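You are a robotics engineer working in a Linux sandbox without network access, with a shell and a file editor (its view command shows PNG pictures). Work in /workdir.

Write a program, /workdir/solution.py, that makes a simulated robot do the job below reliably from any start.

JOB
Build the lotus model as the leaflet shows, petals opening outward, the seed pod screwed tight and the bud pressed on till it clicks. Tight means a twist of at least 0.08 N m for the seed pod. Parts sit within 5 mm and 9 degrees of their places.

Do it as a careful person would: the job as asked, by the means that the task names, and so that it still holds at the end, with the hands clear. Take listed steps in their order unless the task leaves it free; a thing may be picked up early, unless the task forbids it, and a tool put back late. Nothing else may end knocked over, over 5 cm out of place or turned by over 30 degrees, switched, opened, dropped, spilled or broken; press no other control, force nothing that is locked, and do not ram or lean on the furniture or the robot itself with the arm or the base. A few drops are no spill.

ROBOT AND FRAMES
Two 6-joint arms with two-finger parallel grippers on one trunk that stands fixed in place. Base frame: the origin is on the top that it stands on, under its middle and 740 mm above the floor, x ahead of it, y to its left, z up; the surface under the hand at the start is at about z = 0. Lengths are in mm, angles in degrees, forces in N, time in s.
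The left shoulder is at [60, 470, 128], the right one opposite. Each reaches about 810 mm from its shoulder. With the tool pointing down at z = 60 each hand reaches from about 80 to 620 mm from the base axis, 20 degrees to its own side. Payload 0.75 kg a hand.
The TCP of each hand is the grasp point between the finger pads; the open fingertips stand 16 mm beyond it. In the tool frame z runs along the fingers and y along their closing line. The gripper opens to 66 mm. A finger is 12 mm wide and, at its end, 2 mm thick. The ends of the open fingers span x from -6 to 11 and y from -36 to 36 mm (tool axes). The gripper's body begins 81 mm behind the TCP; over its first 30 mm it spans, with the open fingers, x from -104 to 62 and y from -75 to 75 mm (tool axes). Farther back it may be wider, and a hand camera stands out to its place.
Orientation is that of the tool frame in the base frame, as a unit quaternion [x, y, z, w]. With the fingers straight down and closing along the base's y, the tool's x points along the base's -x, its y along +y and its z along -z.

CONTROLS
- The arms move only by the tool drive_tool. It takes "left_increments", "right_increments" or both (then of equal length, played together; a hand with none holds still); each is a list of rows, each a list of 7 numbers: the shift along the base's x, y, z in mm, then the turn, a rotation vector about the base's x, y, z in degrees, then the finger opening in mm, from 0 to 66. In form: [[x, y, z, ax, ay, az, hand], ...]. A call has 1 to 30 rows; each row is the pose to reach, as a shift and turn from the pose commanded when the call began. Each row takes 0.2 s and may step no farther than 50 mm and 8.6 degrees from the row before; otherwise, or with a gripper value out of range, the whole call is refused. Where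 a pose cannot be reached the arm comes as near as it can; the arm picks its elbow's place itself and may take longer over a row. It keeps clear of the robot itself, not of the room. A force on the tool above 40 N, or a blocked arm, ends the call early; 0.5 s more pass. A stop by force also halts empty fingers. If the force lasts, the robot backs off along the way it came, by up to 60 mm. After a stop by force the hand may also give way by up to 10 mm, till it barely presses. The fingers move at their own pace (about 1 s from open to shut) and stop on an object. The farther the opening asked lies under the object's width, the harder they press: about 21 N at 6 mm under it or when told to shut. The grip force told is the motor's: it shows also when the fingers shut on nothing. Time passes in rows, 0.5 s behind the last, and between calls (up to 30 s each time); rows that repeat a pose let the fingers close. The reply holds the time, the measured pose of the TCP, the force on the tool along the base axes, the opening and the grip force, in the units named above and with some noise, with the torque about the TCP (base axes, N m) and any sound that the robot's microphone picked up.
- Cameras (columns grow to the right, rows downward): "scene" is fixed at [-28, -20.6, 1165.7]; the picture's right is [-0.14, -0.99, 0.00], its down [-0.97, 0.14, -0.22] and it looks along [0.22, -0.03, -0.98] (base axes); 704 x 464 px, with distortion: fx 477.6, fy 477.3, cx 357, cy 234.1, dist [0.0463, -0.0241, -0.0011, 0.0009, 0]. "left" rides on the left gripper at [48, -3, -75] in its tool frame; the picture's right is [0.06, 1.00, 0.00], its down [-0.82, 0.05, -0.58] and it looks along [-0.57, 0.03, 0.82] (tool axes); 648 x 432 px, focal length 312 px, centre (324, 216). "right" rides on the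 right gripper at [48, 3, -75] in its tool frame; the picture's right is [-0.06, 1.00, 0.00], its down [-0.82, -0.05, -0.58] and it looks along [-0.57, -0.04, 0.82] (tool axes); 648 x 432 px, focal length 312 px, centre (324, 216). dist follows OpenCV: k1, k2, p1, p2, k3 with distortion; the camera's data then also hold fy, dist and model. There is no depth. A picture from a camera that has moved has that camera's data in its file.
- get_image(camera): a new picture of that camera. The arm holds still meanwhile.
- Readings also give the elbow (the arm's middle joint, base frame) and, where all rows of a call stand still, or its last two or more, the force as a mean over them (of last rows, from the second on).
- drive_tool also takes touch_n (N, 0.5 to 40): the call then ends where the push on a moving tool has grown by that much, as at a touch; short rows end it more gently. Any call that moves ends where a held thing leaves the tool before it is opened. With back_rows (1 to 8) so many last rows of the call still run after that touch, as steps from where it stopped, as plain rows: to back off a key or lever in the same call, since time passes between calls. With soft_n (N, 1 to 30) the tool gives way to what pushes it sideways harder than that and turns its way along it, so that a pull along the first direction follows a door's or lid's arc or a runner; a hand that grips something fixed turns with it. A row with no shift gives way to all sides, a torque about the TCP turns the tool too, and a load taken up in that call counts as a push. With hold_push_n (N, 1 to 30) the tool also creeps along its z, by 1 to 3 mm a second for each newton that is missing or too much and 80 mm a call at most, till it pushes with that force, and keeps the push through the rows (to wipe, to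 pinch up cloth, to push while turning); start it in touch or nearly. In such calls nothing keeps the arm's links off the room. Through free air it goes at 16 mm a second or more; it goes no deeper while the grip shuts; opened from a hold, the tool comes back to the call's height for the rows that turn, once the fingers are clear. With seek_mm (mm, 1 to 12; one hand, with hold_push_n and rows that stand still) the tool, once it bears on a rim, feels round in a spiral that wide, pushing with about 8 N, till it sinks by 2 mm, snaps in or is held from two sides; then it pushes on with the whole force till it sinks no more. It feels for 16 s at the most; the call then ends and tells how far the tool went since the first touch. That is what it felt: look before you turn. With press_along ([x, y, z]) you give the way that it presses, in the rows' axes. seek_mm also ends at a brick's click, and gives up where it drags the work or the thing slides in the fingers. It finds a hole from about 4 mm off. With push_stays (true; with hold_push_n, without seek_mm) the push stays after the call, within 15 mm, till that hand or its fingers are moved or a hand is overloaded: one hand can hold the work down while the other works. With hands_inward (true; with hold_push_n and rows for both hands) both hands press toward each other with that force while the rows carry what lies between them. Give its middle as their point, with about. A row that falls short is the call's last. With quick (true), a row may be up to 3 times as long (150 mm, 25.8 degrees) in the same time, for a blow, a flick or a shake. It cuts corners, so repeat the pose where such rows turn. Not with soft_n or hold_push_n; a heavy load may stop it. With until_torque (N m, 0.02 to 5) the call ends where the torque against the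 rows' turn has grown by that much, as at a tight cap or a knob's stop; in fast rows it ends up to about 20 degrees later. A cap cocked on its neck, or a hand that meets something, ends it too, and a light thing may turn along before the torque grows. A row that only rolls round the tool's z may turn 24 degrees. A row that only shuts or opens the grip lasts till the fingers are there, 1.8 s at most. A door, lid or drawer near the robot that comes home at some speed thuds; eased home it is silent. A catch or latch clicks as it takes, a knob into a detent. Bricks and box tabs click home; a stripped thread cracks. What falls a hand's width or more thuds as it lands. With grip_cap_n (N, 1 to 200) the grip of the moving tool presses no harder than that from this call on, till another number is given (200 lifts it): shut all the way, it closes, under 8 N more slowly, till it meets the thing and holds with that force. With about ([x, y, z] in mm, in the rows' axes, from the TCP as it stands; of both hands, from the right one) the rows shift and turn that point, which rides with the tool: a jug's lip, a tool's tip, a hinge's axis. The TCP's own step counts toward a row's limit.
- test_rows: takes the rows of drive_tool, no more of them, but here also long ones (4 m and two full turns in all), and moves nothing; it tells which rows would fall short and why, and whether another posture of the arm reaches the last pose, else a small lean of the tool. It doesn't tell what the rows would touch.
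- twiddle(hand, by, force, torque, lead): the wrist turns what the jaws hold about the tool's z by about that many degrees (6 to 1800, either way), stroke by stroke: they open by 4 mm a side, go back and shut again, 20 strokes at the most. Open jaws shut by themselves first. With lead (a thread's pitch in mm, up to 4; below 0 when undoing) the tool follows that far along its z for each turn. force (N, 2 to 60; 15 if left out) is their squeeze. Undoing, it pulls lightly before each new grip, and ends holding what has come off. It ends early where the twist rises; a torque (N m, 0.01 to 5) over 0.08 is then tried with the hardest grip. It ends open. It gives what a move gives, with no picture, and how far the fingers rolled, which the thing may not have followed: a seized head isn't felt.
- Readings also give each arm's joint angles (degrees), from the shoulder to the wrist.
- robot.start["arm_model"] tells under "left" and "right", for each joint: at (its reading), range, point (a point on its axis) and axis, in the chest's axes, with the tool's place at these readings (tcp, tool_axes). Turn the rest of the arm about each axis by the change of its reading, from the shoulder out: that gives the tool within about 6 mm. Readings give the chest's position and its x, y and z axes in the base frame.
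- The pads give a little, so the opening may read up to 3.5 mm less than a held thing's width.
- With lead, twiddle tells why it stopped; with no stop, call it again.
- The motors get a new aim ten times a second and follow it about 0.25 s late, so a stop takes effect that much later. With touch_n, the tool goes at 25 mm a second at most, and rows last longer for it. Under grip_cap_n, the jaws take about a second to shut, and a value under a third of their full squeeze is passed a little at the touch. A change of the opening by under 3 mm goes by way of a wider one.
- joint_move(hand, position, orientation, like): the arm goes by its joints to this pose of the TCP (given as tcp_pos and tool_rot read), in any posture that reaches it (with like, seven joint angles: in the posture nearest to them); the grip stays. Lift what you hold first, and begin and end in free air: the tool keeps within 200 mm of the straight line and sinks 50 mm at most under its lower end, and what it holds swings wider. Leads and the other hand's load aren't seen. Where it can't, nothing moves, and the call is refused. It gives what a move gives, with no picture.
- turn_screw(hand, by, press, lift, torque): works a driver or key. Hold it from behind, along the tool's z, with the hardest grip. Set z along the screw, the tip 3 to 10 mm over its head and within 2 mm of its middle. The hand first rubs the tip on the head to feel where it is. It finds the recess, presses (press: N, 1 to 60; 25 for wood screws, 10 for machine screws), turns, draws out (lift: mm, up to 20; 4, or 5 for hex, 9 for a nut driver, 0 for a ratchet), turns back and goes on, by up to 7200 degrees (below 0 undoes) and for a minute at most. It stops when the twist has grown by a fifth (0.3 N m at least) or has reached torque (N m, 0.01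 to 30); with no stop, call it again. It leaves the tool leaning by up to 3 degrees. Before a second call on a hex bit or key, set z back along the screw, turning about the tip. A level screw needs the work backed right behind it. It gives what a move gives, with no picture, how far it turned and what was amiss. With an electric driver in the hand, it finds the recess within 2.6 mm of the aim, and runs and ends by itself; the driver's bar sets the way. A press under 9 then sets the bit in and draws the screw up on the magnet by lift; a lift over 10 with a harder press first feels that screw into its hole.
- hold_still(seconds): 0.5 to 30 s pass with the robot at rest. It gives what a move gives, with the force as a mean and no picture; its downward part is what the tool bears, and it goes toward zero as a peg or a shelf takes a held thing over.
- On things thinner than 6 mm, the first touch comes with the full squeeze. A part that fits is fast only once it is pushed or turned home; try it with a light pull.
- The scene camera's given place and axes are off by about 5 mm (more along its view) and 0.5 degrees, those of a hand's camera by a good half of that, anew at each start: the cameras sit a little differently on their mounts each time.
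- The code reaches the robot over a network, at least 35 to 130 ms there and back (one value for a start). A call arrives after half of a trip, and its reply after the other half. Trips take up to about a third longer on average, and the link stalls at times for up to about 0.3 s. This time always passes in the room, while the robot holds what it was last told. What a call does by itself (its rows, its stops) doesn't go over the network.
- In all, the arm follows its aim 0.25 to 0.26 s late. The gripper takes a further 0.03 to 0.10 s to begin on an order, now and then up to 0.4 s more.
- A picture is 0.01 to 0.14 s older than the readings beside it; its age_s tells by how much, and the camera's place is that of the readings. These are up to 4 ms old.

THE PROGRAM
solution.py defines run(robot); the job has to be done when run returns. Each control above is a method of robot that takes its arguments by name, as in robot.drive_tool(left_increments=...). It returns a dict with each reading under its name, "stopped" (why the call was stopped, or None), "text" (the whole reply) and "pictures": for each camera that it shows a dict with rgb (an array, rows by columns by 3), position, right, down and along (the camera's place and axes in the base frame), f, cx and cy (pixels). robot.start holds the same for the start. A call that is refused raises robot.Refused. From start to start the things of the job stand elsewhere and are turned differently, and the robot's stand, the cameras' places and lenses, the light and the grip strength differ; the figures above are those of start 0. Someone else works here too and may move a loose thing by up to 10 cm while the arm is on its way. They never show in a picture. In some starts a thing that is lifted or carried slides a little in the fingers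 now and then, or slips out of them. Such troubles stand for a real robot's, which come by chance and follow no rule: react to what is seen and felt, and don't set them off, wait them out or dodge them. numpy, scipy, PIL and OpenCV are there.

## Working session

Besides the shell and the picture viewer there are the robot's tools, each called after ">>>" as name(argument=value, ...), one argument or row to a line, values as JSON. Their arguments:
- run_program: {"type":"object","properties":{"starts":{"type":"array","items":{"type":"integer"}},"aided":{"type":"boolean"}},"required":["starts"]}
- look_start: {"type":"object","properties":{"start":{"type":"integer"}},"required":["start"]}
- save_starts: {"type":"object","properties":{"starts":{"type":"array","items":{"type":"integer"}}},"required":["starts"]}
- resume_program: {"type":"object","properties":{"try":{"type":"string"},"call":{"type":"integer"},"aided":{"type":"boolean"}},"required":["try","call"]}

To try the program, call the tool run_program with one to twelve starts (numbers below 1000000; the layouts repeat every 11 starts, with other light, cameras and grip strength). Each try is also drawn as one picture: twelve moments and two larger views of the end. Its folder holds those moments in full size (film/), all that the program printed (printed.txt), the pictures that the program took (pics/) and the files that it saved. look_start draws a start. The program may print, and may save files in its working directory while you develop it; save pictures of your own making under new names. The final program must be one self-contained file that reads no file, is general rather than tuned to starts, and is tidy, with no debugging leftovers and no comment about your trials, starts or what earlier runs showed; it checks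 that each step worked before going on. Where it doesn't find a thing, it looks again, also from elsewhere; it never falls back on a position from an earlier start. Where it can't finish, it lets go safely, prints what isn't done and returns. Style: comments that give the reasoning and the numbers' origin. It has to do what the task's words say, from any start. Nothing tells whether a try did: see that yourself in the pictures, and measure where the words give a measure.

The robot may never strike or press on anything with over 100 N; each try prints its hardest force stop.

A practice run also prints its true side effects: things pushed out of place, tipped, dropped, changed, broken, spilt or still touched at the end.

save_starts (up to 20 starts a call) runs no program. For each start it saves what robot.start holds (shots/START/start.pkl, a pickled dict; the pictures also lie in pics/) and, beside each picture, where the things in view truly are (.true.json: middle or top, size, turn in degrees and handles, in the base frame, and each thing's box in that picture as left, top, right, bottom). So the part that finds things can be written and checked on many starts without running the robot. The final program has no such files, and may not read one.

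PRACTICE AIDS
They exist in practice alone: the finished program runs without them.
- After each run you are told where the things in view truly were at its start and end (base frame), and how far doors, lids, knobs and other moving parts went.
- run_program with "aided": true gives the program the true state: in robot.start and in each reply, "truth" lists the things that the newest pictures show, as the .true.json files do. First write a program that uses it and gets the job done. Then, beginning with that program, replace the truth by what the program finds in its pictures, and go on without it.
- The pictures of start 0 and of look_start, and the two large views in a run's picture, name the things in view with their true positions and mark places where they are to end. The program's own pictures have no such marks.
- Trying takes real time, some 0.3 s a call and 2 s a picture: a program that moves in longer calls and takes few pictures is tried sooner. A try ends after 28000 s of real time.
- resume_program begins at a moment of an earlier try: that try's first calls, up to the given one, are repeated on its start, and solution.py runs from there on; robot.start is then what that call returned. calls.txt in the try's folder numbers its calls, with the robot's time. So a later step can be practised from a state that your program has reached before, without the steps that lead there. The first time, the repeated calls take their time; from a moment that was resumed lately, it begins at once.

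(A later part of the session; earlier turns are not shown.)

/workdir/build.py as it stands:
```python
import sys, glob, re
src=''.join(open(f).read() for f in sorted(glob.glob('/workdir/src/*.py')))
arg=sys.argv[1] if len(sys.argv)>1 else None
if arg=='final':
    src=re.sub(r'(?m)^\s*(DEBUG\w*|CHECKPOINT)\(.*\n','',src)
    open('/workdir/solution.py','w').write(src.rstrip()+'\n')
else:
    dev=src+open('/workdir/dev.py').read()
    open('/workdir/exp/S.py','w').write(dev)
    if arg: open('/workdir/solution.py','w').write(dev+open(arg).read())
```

```bash
cd /workdir; ls runs/029_start144/film | tr '\n' ' '; ls runs/029_start144/pics | tail -5; cat runs/029_start144/calls.txt | tail -5 | cut -c1-200
```

```text
00_0s.png 01_45s.png 02_100s.png 03_180s.png 04_296s.png 05_414s.png 06_640s.png 07_882s.png 08_1088s.png 09_1272s.png 10_1564s.png 11_1753s.png 991_right.png
995_right.json
995_right.png
998_left.json
998_left.png
1038 1736.4 s drive_tool
1039 1736.5 s get_image
1040 1739.0 s drive_tool
1041 1739.0 s get_image
1042 1753.1 s drive_tool
```

```bash
cd /workdir; grep -n -B12 -A16 "no free way" runs/029_start151/log.txt | cut -c1-200; echo; grep -n -B22 -A26 "fitting failed" runs/029_start152/log.txt | cut -c1-200
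```

```text
404- 832  1417   sight small [np.float64(0.77)] moved=[-0.3  0.1  0.4 -0.1  0.6  0.4]
405- 832  1417   watch 0.70 0.69 0.75 foot=[-0.29 -0.64  6.96] held=[ 0.2 -0.  -0.3 -0.   0.  -0.2] base=[ 0.1  0.1 -0.  -0. ] shift=[ 0.4  0.1 -0.7]
406- 835  1419   sight small [np.float64(0.73)] moved=[-0.1  0.2 -0.   0.2  0.3 -0.2]
407- 835  1419   watch 0.69 0.74 0.75 foot=[ 0.12 -0.01 -0.02] held=[ 0.1 -0.  -0.3  0.  -0.1 -0.1] base=[-0.1 -0.1 -0.1  0.1] shift=[ 0.2  0.2 -0.7]
408- 840  1424   watch 0.49 0.72 0.74 foot=[0.96 0.39 1.12] held=[ 1.7 -0.5  0.8  1.4  1.1  0.2] base=[ 0.1  0.2  0.2 -0. ] shift=[ 0.   0.2 -0.7]
409- 840  1424   sits small 0.49 113 [0.96 0.39 1.12] [1.43 1.14 0.24]
410- 840  1424 plan left [399. -91.  11.] tab 1 30 1 2 0 0 cost=22.27 brushed=0
411- 844  1437   sight small [np.float64(0.67), np.float64(0.82)] moved=[ 0.6 -0.4 -0.3 -0.6 -0.4 -0.1]
412- 850  1444   at grasp 2.98 [ 1.7  -1.19  3.01  0.12  0.22 -0.61]
413- 852  1447   gripped tab 1 30 1 2 0 0 opening=7.9 width=8.85
414- 854  1449   sight small [np.float64(0.44), np.float64(0.48), np.float64(0.38), np.float64(0.37), np.float64(0.31), np.float64(0.19), np.float64(0.27), np.float64(0.18), np.float64(0.26), np.float
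415- 854  1449 next left fit=inf relay=6.3 grasp=flat 1 15 at=[ 220. -100.  240.]
416: 854  1449 TROUBLE no free way for the left arm where=route:1526 < travel:1530 < hand_over:2083 < mount:2590 < build:2633
417- 858  1454 next left fit=inf relay=6.58 grasp=flat -1 15 at=[ 220. -100.  150.]
418- 861  1460   sight small [np.float64(0.49), np.float64(0.42), np.float64(0.48), np.float64(0.49), np.float64(0.37), np.float64(0.27), np.float64(0.19), np.float64(0.27), np.float64(0.27), np.float
419- 864  1467   sight small [np.float64(0.91)] moved=[ 0.3 -0.3 -1.1 -1.3  0.3  2.2]
420- 866  1470   at grasp 0.71 [-0.98 -0.3  -0.72 -0.02  0.38  0.06]
421- 868  1472   gripped flat -1 15 opening=3.3 width=3
422- 872  1476   sight small [np.float64(0.75)] moved=[-0.4  0.3 -0.7 -1.4  0.2 -2.4]
423- 872  1476 next right fit=0.18 relay=inf grasp=None at=None
424- 876  1493 lookout [-32.94  32.07  58.83 -40.21  95.26 100.55] drag=[0. 0. 0.]
425- 880  1499   watch 0.57 0.13 foot=[ 8.47 -0.37 42.36] held=[-0.5  0.2 -0.3 -0.2 -0.2  0.4] base=[-0.8 -0.8  0.2 -0.1] shift=[ 0.5 -0.3 -0.1]
426- 880  1499   model 0.53 moved=0.54
427- 880  1499   sight small [np.float64(0.81)] moved=[-0.5  0.2 -0.  -0.7  0.1  0.2]
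428- 880  1499   watch 0.82 0.62 0.13 foot=[ 9.   -0.53 42.21] held=[ 0.1  0.  -0.3 -0.  -0.1  0.1] base=[-0.3  0.2 -0.   0.1] shift=[ 0.2 -0.4 -0.4]
429- 883  1504   sight small [np.float64(0.83)] moved=[ 0.2  0.2 -0.   0.  -0.  -0.4]
430- 883  1504   watch 0.79 0.59 0.14 foot=[ 2.94 -1.35 15.85] held=[ 0.1 -0.  -0.   0.  -0.1  0. ] base=[ 0.1  0.1 -0.   0. ] shift=[-0.2 -0.3 -0.1]
431- 884  1507   peck 0 [0. 0.] felt=[-0.15 -0.16  7.52]
432- 886  1507   sight small [np.float64(0.73)] moved=[-0.2 -0.1  0.4 -0.2  0.1 -0. ]

441- 910  1514   at grasp 0.67 [-0.53 -0.68 -0.64  0.26  0.14  0.01]
442- 912  1516   gripped across 0.55 0 1 -15 -1 8 opening=31.9 width=32.95
443- 916  1519   sight small [np.float64(0.81)] moved=[ 0.   0.5  0.6 -0.1  0.5  0.6]
444- 916  1519 next left fit=inf relay=6.61 grasp=flat 1 15 at=[220. 100. 150.]
445- 920  1527   sight small [np.float64(0.85)] moved=[-0.4 -0.7  0.   0.1  0.6 -0.1]
446- 924  1537   sight small [np.float64(0.96)] moved=[ 0.6 -0.3 -1.   0.5 -0.7  0.3]
447- 927  1542   at grasp 0.75 [ 0.53 -0.79 -0.72 -0.4   0.01  0.05]
448- 929  1544   gripped flat 1 15 opening=3.1 width=3
449- 933  1547   sight small [np.float64(0.86)] moved=[-0.9 -1.5  1.2  2.  -0.2 -2.1]
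450- 933  1547 next right fit=0.29 relay=inf grasp=None at=None
451- 936  1558 lookout [-43.54  10.05  71.7  -16.49  80.52  46.18] drag=[0. 0. 0.]
452- 940  1564   watch 0.65 0.23 foot=[ 9.69 -0.24 39.6 ] held=[-0.2  0.1  0.  -0.4 -0.4 -0. ] base=[-0.4 -0.3 -0.  -0.1] shift=[-0.3 -0.2 -0.1]
453- 940  1564   model 0.63 moved=0.45
454- 940  1564   sight small [np.float64(0.82)] moved=[-0.6  0.7  0.1 -0.1  0.  -0.3]
455- 940  1564   watch 0.82 0.78 0.22 foot=[ 9.4   0.11 40.12] held=[ 0. -0. -0.  0. -0.  0.] base=[ 0.   0.5 -0.2 -0.1] shift=[-0.2 -0.8 -0.1]
456- 943  1569   sight small [np.float64(0.81)] moved=[-0.3  0.2 -0.1  0.  -0.1  0.1]
457- 943  1569   watch 0.83 0.64 0.24 foot=[ 3.    1.41 21.2 ] held=[-0.1 -0.   0.1  0.   0.1  0.1] base=[-0.   0.2 -0.  -0.1] shift=[-0.4 -0.7 -0.1]
458- 944  1572   peck 0 [0. 0.] felt=[-1.18  0.78  9.02]
459- 946  1572   sight small [np.float64(0.72), np.float64(0.71), np.float64(0.68), np.float64(0.68)] moved=[-0.8 -0.3  1.9  1.   1.8  1.1]
460- 946  1572   watch 0.68 0.61 0.14 foot=[ 0.14 -0.57  7.47] held=[ 0.4  0.  -0.5 -0.1 -0.1 -0. ] base=[ 0.  -0.1 -0.2 -0. ] shift=[-0.5 -1.7 -0.4]
461- 949  1574   sight small [np.float64(0.72), np.float64(0.77)] moved=[ 0.9  0.2 -1.6 -0.8 -2.7 -1.3]
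462- 949  1574   watch 0.78 0.70 0.14 foot=[0.34 1.39 1.74] held=[ 0.  -0.  -0.1 -0.  -0.2 -0. ] base=[-0.2  0.1  0.   0. ] shift=[-0.1 -0.7  0.2]
463: 949  1574   fitting failed where=lean_on:335 < push_home:2281 < enter:2263 < run:2363
464- 952  1584 TROUBLE the right arm is at the end of its range where=lean_on:335 < push_home:2281 < enter:2263 < run:2363 < mount:2592
465- 956  1587 next right fit=0.79 relay=inf grasp=None at=None
466- 958  1592 lookout [-39.59   5.73  94.75 -34.54  56.91  63.88] drag=[0. 0. 0.]
467- 962  1597   watch 0.61 0.15 foot=[ 7.79  4.15 43.72] held=[ 1.1  0.4 -0.1 -0.5  1.3 -0.4] base=[-1.1  2.6  0.1  0.1] shift=[-0.1 -0.6 -0.6]
468- 962  1597   model 0.6 moved=0.91
469- 962  1597   sight small [np.float64(0.79)] moved=[-0.1  0.2  0.5 -0.1  1.4 -0. ]
470- 962  1597   watch 0.79 0.80 0.13 foot=[ 7.78  2.35 44.06] held=[ 0.2 -0.  -0.3 -0.  -0.1  0.1] base=[ 0.3  0.1 -0.3 -0.1] shift=[ 0.1 -0.9 -0. ]
471- 965  1605   sight small [np.float64(0.78)] moved=[-0.2 -0.2 -0.   0.1 -0.1  0. ]
472- 965  1605   watch 0.77 0.70 0.10 foot=[ 3.48  0.47 19.83] held=[-0.  -0.  -0.1 -0.   0.   0.1] base=[ 0.  -0.2 -0.1 -0. ] shift=[-0.  -0.8 -0.4]
473- 966  1608   peck 0 [0. 0.] felt=[-0.87  0.32  9.77]
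474- 968  1608   sight small [np.float64(0.7), np.float64(0.67), np.float64(0.64), np.float64(0.62)] moved=[ 0.1 -0.3  1.9  0.5 -0.2  1.1]
475- 968  1608   watch 0.63 0.59 0.08 foot=[ 0.21 -0.75  8.96] held=[-0.4  0.  -1.   0.2  1.3 -0.4] base=[ 0.2  0.1 -0.2  0. ] shift=[-0.3 -2.1 -0.3]
476- 971  1610   sight small [np.float64(0.74)] moved=[ 0.6  0.4 -0.1 -1.2  4.7 -1. ]
477- 971  1610   watch 0.74 0.65 0.03 foot=[-1.04 -5.47 -0.28] held=[-0.3 -0.   0.3  0.   0.1  0.1] base=[ 0.2 -0.   0.1  0. ] shift=[ 0.3 -1.1 -0.2]
478- 974  1612   sight small [np.float64(0.65), np.float64(0.63), np.float64(0.61), np.float64(0.62)] moved=[-0.1 -0.3 -1.3  0.3 -3.9  0. ]
479- 974  1612   watch 0.73 0.39 0.07 foot=[-0.27  0.09  0.48] held=[ 0.3  0.  -0.3 -0.1  0.5  0.1] base=[-0.5  0.7  0.3 -0.1] shift=[ 0.1  0.  -1. ]
480- 979  1617   watch 0.50 0.41 0.14 foot=[ 1.07 -2.64  0.02] held=[ 1.4  1.9 -0.5 -3.1 -1.3  2.7] base=[ 0.1 -1.4 -0.7 -0.1] shift=[ 0.6 -1.3  0.8]
481- 979  1617   sits small 0.5 138 [ 1.07 -2.64  0.02] [-2.65  2.02  2.69]
482- 979  1617 plan right [ 442. -343.   82.] round 0 15 0 cost=8.26 brushed=0
483- 982  1625   sight stalk [np.float64(0.93)] moved=[ 2.  -0.3  0.1  0.1 -1.9  0.3]
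484- 984  1629   at grasp 0.47 [-0.68 -0.07 -0.06  0.08  0.13  0.05]
485- 986  1631   gripped round 0 15 0 opening=8.4 width=9.8
486- 988  1633   sight stalk [np.float64(0.88)] moved=[ 0.2  0.3 -0.1  0.2  1.   0.1]
487- 988  1633 next right fit=0.11 relay=inf grasp=None at=None
488- 989  1636 lookout [ -89.18   18.5   105.79   73.18   46.99 -107.69] drag=[0. 0. 0.]
489- 993  1642   watch 0.34 foot=[-0.26 -0.66 45.59] held=[-1.6  1.6 -0.6  0.7  0.1 -0.9] base=[-1.6  1.6 -0.6 -0.9] shift=[0.7 0.  1.1]
```

View /workdir/runs/029_start152/film.png

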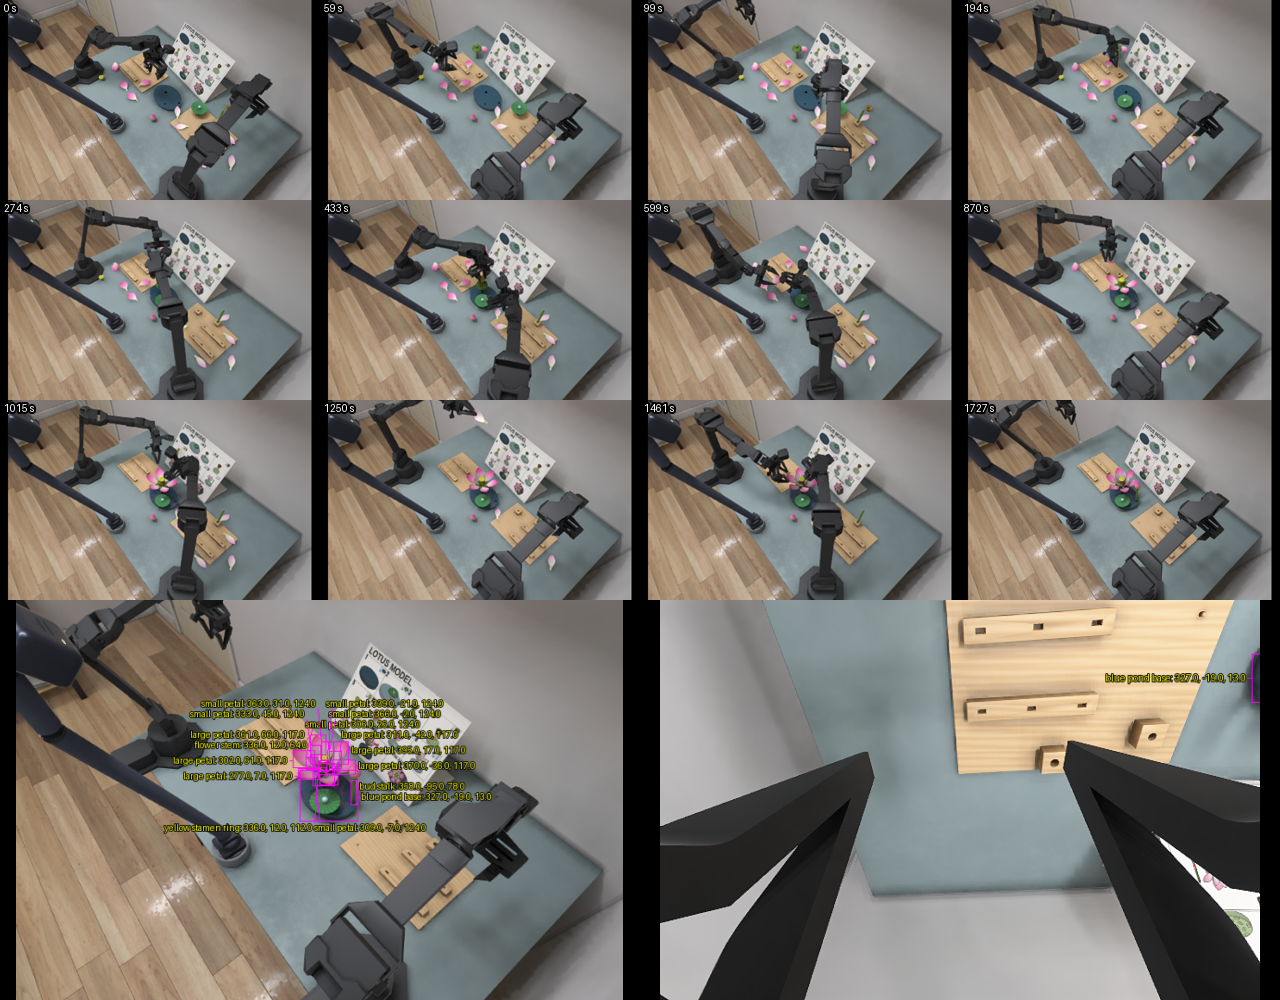

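```bash
cd /workdir; sed -n 95,319p src/20_arm.py
```

```text
        """The TCP's place is read finer than the joint angles, so the joints are fitted to it."""
        coarse = np.array(reply[self.name + "_joint angles"])[READ_SLOTS] * READ_SIGNS[self.name]
        tool, axes, points = chain(self.shoulder, coarse)
        told = pose(reply[self.name + "_tcp_pos"], Rotation.from_quat(reply[self.name + "_tool_rot"]).as_matrix())
        weight = np.r_[[1 / 0.12] * 3, [1 / 0.06] * 3]
        jacobian = np.c_[np.cross(axes, tool[:3, 3] - points) * RAD, axes].T * weight[:, None]
        self.joints = coarse + np.linalg.solve(jacobian.T @ jacobian + np.eye(6) / 0.04 ** 2,
                                               jacobian.T @ (weight * twist_between(tool, told)))
        self.opening = reply[self.name + "_opening"]

    @property
    def tool(self):
        return self.tool_at(self.joints)

    def place(self, view=None):
        """The tool's pose, now or when the picture was taken."""
        return view.tools[self] if view else self.tool

    def tool_at(self, joints):
        return self.foot @ chain(self.shoulder, joints + self.offsets)[0]

    def joints_for(self, tools):
        return unchain(self.shoulder, inverse(self.foot) @ tools) - self.offsets

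    def weight(self, joints):
        """The torque, in N m, that the weights of upper arm, forearm and hand (13, 12 and 10 N) put on each joint."""
        tool, axes, points = chain(self.shoulder, joints)
        middles = np.array([points[1:3].mean(0), points[[2, 4]].mean(0), apply(tool, (-15, 0, -115))])
        borne = np.array([13, 12, 10]) * (np.arange(6)[:, None] <= [1, 2, 5])
        return np.einsum("jm,jmi,ji->j", borne, np.cross(middles - points[:, None], -Z), axes) / 1000

    def sag(self, joints):
        return SAG * self.weight(joints)

    def friction(self, joints):
        return FRICTION + LOADED_FRICTION * abs(self.weight(joints)) + self.extra_friction

    def pull(self):
        """How far each motor's aim lies beyond its joint."""
        return self.aim + self.sag(self.joints) - self.joints

    def forget_aim(self):
        """After a stop or a call that moves by itself, the aim is about where the arm is."""
        self.aim, self.doubt = self.joints - self.sag(self.joints), 1.0

    def learn(self, start, aims):
        """Corrects the reckoned aim and friction by a share of what a free move missed; most of a miss is chance."""
        expected = start
        for aim in aims:
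            middle, band = aim + self.sag(aim), self.friction(aim)
            expected = np.clip(expected, middle - band, middle + band)
        miss, pull = self.joints - expected, (middle - expected) / band
        self.aim, self.doubt = self.aim + max(0.22, self.doubt) * miss, 0.6 * self.doubt
        change = np.sign(pull) * (abs(pull) > 0.85) * np.clip(miss, -0.3, 0.3)
        self.extra_friction = np.clip(self.extra_friction - 0.05 * change, -FRICTION / 2, FRICTION)

    def aims_along(self, path, gain=6.0):
        """Aims that lead each joint by its friction band in the direction in which it has to move."""
        band = self.friction(self.joints)
        pull, before, aims = np.clip(self.pull(), -band, band), self.joints, []
        for joints in path:
            band = self.friction(joints)
            pull = np.clip(pull + gain * (joints - before), -band, band)
            aims.append(joints + pull - self.sag(joints))
            before = joints
        return aims

    def rows(self, aims):
        """drive_tool rows for these aims, with more rows put in where a step is too long."""
        fine, before = [], self.aim
        for aim in aims:
            step = twist_between(*chain(self.shoulder, [before, aim])[0])
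            count = max(1, math.ceil(max(norm(step[:3]) / 48, norm(step[3:]) / 8.3)))
            fine += [before + (aim - before) * k / count for k in range(1, count + 1)]
            before = aim
        return fine

    def paced(self, path, speed=1.0, start=None):
        """Resamples a path of joint angles into rows that speed up and slow down gently."""
        path = np.vstack([self.joints if start is None else start, *path])
        dense = np.vstack([np.linspace(a, b, 2 + int(np.abs(b - a).max() / 2))[1:] for a, b in zip(path, path[1:])])
        dense = np.vstack([path[:1], dense])
        tools = chain(self.shoulder, dense)[0]
        turns = Rotation.from_matrix(tools[1:, :3, :3] @ tools[:-1, :3, :3].transpose(0, 2, 1)).magnitude() / RAD
        steps = np.max([np.linalg.norm(np.diff(tools[:, :3, 3], axis=0), axis=1) / ROW_MM, turns / ROW_DEG,
                        np.abs(np.diff(dense, axis=0)).max(1) / 10], axis=0) / speed
        along = np.r_[0, np.cumsum(steps + 1e-9)]
        count = math.ceil(along[-1] + 1.5)
        pace = np.minimum(np.minimum(np.arange(count) + 1, count - np.arange(count)) * 0.45 - 0.2, 1)
        while pace.sum() < along[-1]:
            pace = np.insert(pace, len(pace) // 2, 1)
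        stops = np.cumsum(pace) / pace.sum() * along[-1]
        return list(np.stack([np.interp(stops, along, dense[:, k]) for k in range(6)], 1))

    def line(self, start, end):
        """Joint angles along a straight move of the TCP from the joints `start`; None if out of range."""
        if np.isnan(start).any():
            return None
        first = self.tool_at(start)
        twist = twist_between(first, end)
        count = 1 + int(max(norm(twist[:3]) / 7, norm(twist[3:]) / 6))
        path = self.joints_for(np.array([nudged(first, twist * k / count) for k in range(1, count + 1)]))
        smooth = abs(np.diff(np.vstack([start, path]), axis=0)).max() < 35
        return list(path) if smooth and within_range(path, give=4).all() else None

    def follow(self, path, speed=1.0, rest=0, **options):
        """Moves along joint angles; `rest` more rows let the arm come to rest before a picture."""
        aims = self.aims_along(self.paced(path, speed))
        return self.link.drive({self: aims + aims[-1:] * rest}, **options)

    def slide(self, *tools, speed=0.3, **options):
        """Moves the TCP straight from pose to pose."""
        path = [self.joints]
        for tool in tools:
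            leg = self.line(path[-1], tool)
            if leg is None:
                raise Failed("the %s arm can't reach that far" % self.name)
            path += leg
        return self.follow(path[1:], speed, **options)

    def lean_on(self, tool):
        """Adds to the aim what is missing to a pose.  Repeated, it presses ever harder on what blocks the way,
        by some 1.4 N for each mm added, and straight on it: whatever drifts aside is brought back."""
        missing = self.joints_for(tool) - self.joints
        if not abs(missing).max() < 8:
            raise Failed("the %s arm is at the end of its range" % self.name)
        return self.link.drive({self: [self.aim + missing * k / 3 for k in (1, 2, 3)]}, free=False)

    def miss(self, goal, point, slack):
        """How far `point` (tool frame) is from its goal, in units of the slack: sideways, up (mm) and turn."""
        weight = 1 / np.repeat(slack, (2, 1, 3))
        return weight * twist_between(self.tool @ pose(point), goal @ pose(point)), weight

    def trim(self, goal, point, slack, **options):
        """One small move toward a pose.

        Every joint that moves lands a little off, so only the set of joints that promises the
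        smallest error is moved, which mostly leaves the stiff-running shoulder alone.
        """
        error, weight = self.miss(goal, point, slack)
        _, axes, points = chain(self.shoulder, self.joints + self.offsets)
        jacobian = np.c_[np.cross(axes, apply(self.tool, point) - points) * RAD, axes].T * weight[:, None]
        noise = ((jacobian * SCATTER) ** 2).sum(0)
        best, least = None, np.inf
        for chosen in np.array(list(itertools.product((False, True), repeat=6)))[1:]:
            part = jacobian[:, chosen]
            step = np.linalg.solve(part.T @ part + 0.05 * np.eye(chosen.sum()), part.T @ error)
            cost = norm(error - part @ step) ** 2 + 0.7 * noise[chosen].sum()
            if cost < least:
                best, least = np.zeros(6), cost
                best[chosen] = step
        if not within_range(self.joints + best, give=5):
            raise Failed("the %s arm is at the end of its range" % self.name)
        aim = self.aims_along([self.joints + best], gain=12.0)[0]
        return self.link.drive({self: [(self.aim + aim) / 2, aim]}, **options)

    def settle(self, goal, point, slack, tries):
        """Trims the pose till `point` is within the slack; tells how many slacks are left."""
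        for attempt in range(tries + 1):
            error = self.miss(goal, point, slack)[0]
            left = max(norm(error[:2]), abs(error[2]), norm(error[3:]))
            if left < 1 or attempt == tries:
                return left
            self.trim(goal, point, slack)

    def relax(self, gap=None, **options):
        """Takes the aim back to where the arm is, so that it neither presses nor creeps on; then moves the fingers."""
        self.link.drive({self: [self.joints - self.sag(self.joints)]}, free=False)
        if gap is not None:
            self.grip(gap, **options)

    def grip(self, gap, **options):
        """Moves only the fingers; such a row lasts till they are there."""
        self.gap = float(np.clip(gap, 0, 66))
        return self.link.drive({self: [self.aim] * 2}, free=False, **options)


class Link:
    """The calls to the robot; keeps both arms' readings and aims up to date."""

    def __init__(self, robot):
        self.robot, self.heard = robot, ""
        self.arms = [Arm(self, name) for name in HANDS]

    def call(self, control, **arguments):
        try:
            reply = getattr(self.robot, control)(**arguments)
        except self.robot.Refused as refusal:
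            raise Failed("a call was refused (%s)" % refusal) from refusal
        self.heard += str(reply.get("heard", ""))
        for arm in self.arms:
            if arm.name + "_tcp_pos" in reply:
                arm.read(reply)
        return reply

    def drive(self, moves, free=True, may_stop=False, **options):
        """Plays aims, given per arm.  `free`: nothing is touched, so the move tells about aim and friction."""
        while any(len(aims) for aims in moves.values()):
            moves = {arm: arm.rows(aims) for arm, aims in moves.items()}
            count = max(len(aims) for aims in moves.values())
            count = math.ceil(count / math.ceil(count / 21))        # 21 rows turn less than half a turn
            played = {arm: (aims + (aims[-1:] or [arm.aim]) * count)[:count] for arm, aims in moves.items()}
            moves = {arm: aims[count:] for arm, aims in moves.items()}
            starts, arguments = {arm: arm.joints for arm in moves}, {}
            for arm, aims in played.items():
                first, *tools = chain(arm.shoulder, [arm.aim] + aims)[0]
                rows = [[*twist_between(first, tool).tolist(), arm.gap] for tool in tools]
                arguments[arm.name + "_increments"] = rows
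            reply = self.call("drive_tool", **arguments, **options)
            cut = reply["stopped"] or any("out of reach" in key for key in reply)
            for arm, aims in played.items():
                arm.aim = aims[-1]
                if cut:
                    arm.forget_aim()
                elif free:
                    arm.learn(starts[arm], aims)
            if cut and not may_stop:
                raise Failed("a move was cut short (%s)" % (reply["stopped"] or "out of reach"))
            if cut:
                break
        return reply

    def look(self, arm):
        return View(arm, self.call("get_image", camera=arm.name)["pictures"][arm.name])
```

```bash
cd /workdir; python3 build.py final; cmp solution.py exp/final029.py && echo same; wc -l solution.py; sed -n 38,210p solution.py; grep -n -i "debug\|checkpoint\|open(\|pickle\|truth\|layout\|trial" solution.py
```

```text
same
2635 solution.py


# ---------------------------------------------------------------- geometry

def pose(at=(0, 0, 0), rot=None):
    out = np.eye(4)
    out[:3, 3] = at
    if rot is not None:
        out[:3, :3] = rot
    return out


def spin(vector):
    """Rotation matrix of a rotation vector in degrees."""
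    return cv2.Rodrigues(np.asarray(vector, float) * RAD)[0]


def turn_of(rot):
    """Rotation vector, in degrees, of a rotation matrix."""
    return Rotation.from_matrix(rot).as_rotvec(degrees=True)


def turned(axis, angle):
    return pose(rot=spin(np.asarray(axis) * angle))


def inverse(frame):
    return pose(-frame[:3, :3].T @ frame[:3, 3], frame[:3, :3].T)


def apply(frame, points):
    return np.asarray(points) @ frame[:3, :3].T + frame[:3, 3]


def shifted(frame, by):
    return pose(frame[:3, 3] + by, frame[:3, :3])


def nudged(frame, twist):
    """The frame shifted by twist[:3] and turned about its own origin by twist[3:] (base axes)."""
    return pose(frame[:3, 3] + twist[:3], spin(twist[3:]) @ frame[:3, :3])


def turned_about(frame, point, twist):
    """The frame shifted by twist[:3] and turned about the point by twist[3:]."""
    return nudged(pose(point), twist) @ shifted(frame, -np.asarray(point))


def twist_between(start, end):
    return np.r_[end[:3, 3] - start[:3, 3], turn_of(end[:3, :3] @ start[:3, :3].T)]


def norm(vector):
    return float(np.linalg.norm(vector))


def unit(vector):
    return vector / np.maximum(np.linalg.norm(vector, axis=-1, keepdims=True), 1e-9)


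def ramp(value, start, end):
    """0 at the start, 1 at the end and beyond."""
    return np.clip((value - start) / (end - start), 0, 1)


def angle_between(a, b):
    return math.degrees(math.acos(np.clip(unit(a) @ unit(b), -1, 1)))


def flat(angle):
    """Level unit vector with this heading."""
    return np.array([math.cos(angle * RAD), math.sin(angle * RAD), 0.0])


def hand_pose(at, yaw, pitch=0.0, roll=0.0):
    """Tool pose whose camera looks along the heading yaw; pitch 0 has the fingers straight down."""
    return pose(at, spin(Z * yaw) @ spin(Y * (180 - pitch)) @ spin(Z * roll))


# ---------------------------------------------------------------- the arms

# Link sizes, as robot.start["arm_model"] gives them: the upper arm is cranked forward.
CRANK, UPPER, FOREARM, HAND = 59.55, 300.0, 300.0, 199.75
# Joints are counted right-handed here; the left arm reads three of them mirrored.
READ_SIGNS = {"left": np.array([-1, 1, 1, -1, 1, -1]), "right": np.ones(6)}
READ_SLOTS = [0, 1, 3, 4, 5, 6]
# The arm model's ranges less a margin for sag and offsets.  The elbow is kept from full stretch, where
# the arm sways for long, and the wrist from straight, where its two rolls spin round.
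LOWEST = np.array([-170, -98, 24, -165, 15, -165])
HIGHEST = np.array([170, 66, 172, 165, 120, 165])
# Measured as the joints' readings against their aims, in degrees: each joint's sag per N m of the arm's weight, half
# the width of its friction band (bare, and per N m), and the scatter of a small move.
SAG = np.array([0, 0.135, 0.07, 0.3, 0.27, 0])
FRICTION, LOADED_FRICTION = np.array([0.15, 0.52, 0.38, 0.09, 0.2, 0.19]), np.array([0, 0.066, 0, 0.15, 0, 0])
SCATTER = np.array([0.09, 0.16, 0.12, 0.09, 0.11, 0.11])
ROW_MM, ROW_DEG = 42.0, 7.6       # a row may step 50 mm and 8.6 degrees; friction adds to it


def about_axis(index, angles):
    c, s = np.cos(angles * RAD), np.sin(angles * RAD)
    i, j = (index + 1) % 3, (index + 2) % 3
    out = np.zeros(np.shape(angles) + (3, 3))
    out[..., index, index] = 1
    out[..., i, i] = out[..., j, j] = c
    out[..., j, i], out[..., i, j] = s, -s
    return out


def chain(shoulder, joints):
    """Tool poses, joint axes and points on those axes, for joint angles of shape (..., 6)."""
    joints = np.asarray(joints, float)
    rot = np.eye(3)
    at = np.broadcast_to(shoulder, joints.shape[:-1] + (3,))
    links = ((2, (0, 0, 0)), (1, (CRANK, 0, UPPER)), (1, (0, 0, FOREARM)),
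             (2, (0, 0, 0)), (1, (0, 0, 0)), (2, (0, 0, HAND)))
    axes, points = [], []
    for k, (axis, link) in enumerate(links):
        rot = rot @ about_axis(axis, joints[..., k])
        axes.append(rot[..., axis])
        points.append(at)
        at = at + rot @ np.array(link, float)
    tool = np.zeros(joints.shape[:-1] + (4, 4))
    tool[..., :3, :3], tool[..., :3, 3], tool[..., 3, 3] = rot, at, 1
    return tool, np.stack(axes, -2), np.stack(points, -2)


def unchain(shoulder, tools):
    """Joint angles for tool poses of shape (..., 4, 4), elbow up and wrist bent forward; NaN out of reach."""
    x, y, z = np.moveaxis(tools[..., :3, 3] - HAND * tools[..., :3, 2] - shoulder, -1, 0)
    upper, crank = math.hypot(CRANK, UPPER), math.atan2(CRANK, UPPER)
    bend = (x * x + y * y + z * z - upper ** 2 - FOREARM ** 2) / (2 * upper * FOREARM)
    bend = np.arccos(np.where(abs(bend) < 1, bend, np.nan))
    lean = np.arctan2(np.hypot(x, y), z) - np.arctan2(FOREARM * np.sin(bend), upper + FOREARM * np.cos(bend))
    swing = np.arctan2(y, x)
    rest = np.swapaxes(about_axis(2, swing / RAD) @ about_axis(1, (lean + bend) / RAD), -1, -2) @ tools[..., :3, :3]
    wrist = [np.arctan2(rest[..., 1, 2], rest[..., 0, 2]), np.arccos(np.clip(rest[..., 2, 2], -1, 1)),
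             np.arctan2(rest[..., 2, 1], -rest[..., 2, 0])]
    return np.stack([swing, lean - crank, bend + crank, *wrist], -1) / RAD


def within_range(joints, give=0.0):
    return np.all((joints > LOWEST - give) & (joints < HIGHEST + give), axis=-1)


def strain(joints):
    """A cost for postures near a joint's limit, infinite beyond it."""
    near = ramp(np.minimum(joints - LOWEST, HIGHEST - joints), np.array([20, 20, 26, 25, 21, 25]), 0)
    return np.where(within_range(joints), (near ** 2) @ [2, 2, 3, 2, 3, 2] + ramp(abs(joints[..., 3]), 80, 170), np.inf)


class Arm:
    """One arm: where it truly is, and how to get it to a place in spite of friction.

    The readings are off by a fixed angle in each joint and a slight tilt of the arm's foot.
    Calibration fills in `offsets`, `foot` and `mount`; all poses in and out are then true ones.
    """

    def __init__(self, link, name):
        self.link, self.name = link, name
        self.side = 1 if name == "left" else -1
        start = link.robot.start
        self.shoulder = np.add(start["arm_model"][name]["point"][1], start["chest position"]).round()
        self.offsets = np.zeros(6)
        self.foot = np.eye(4)
        self.mount = np.eye(4)             # correction to the camera's given place, in the tool frame
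        self.white = None                  # the table's colour to its camera
        self.gap = min(66.0, start[name + "_opening"])
        self.extra_friction = np.zeros(6)  # learnt on the way
        self.read(start)
        self.forget_aim()

    def read(self, reply):
        """The TCP's place is read finer than the joint angles, so the joints are fitted to it."""
```

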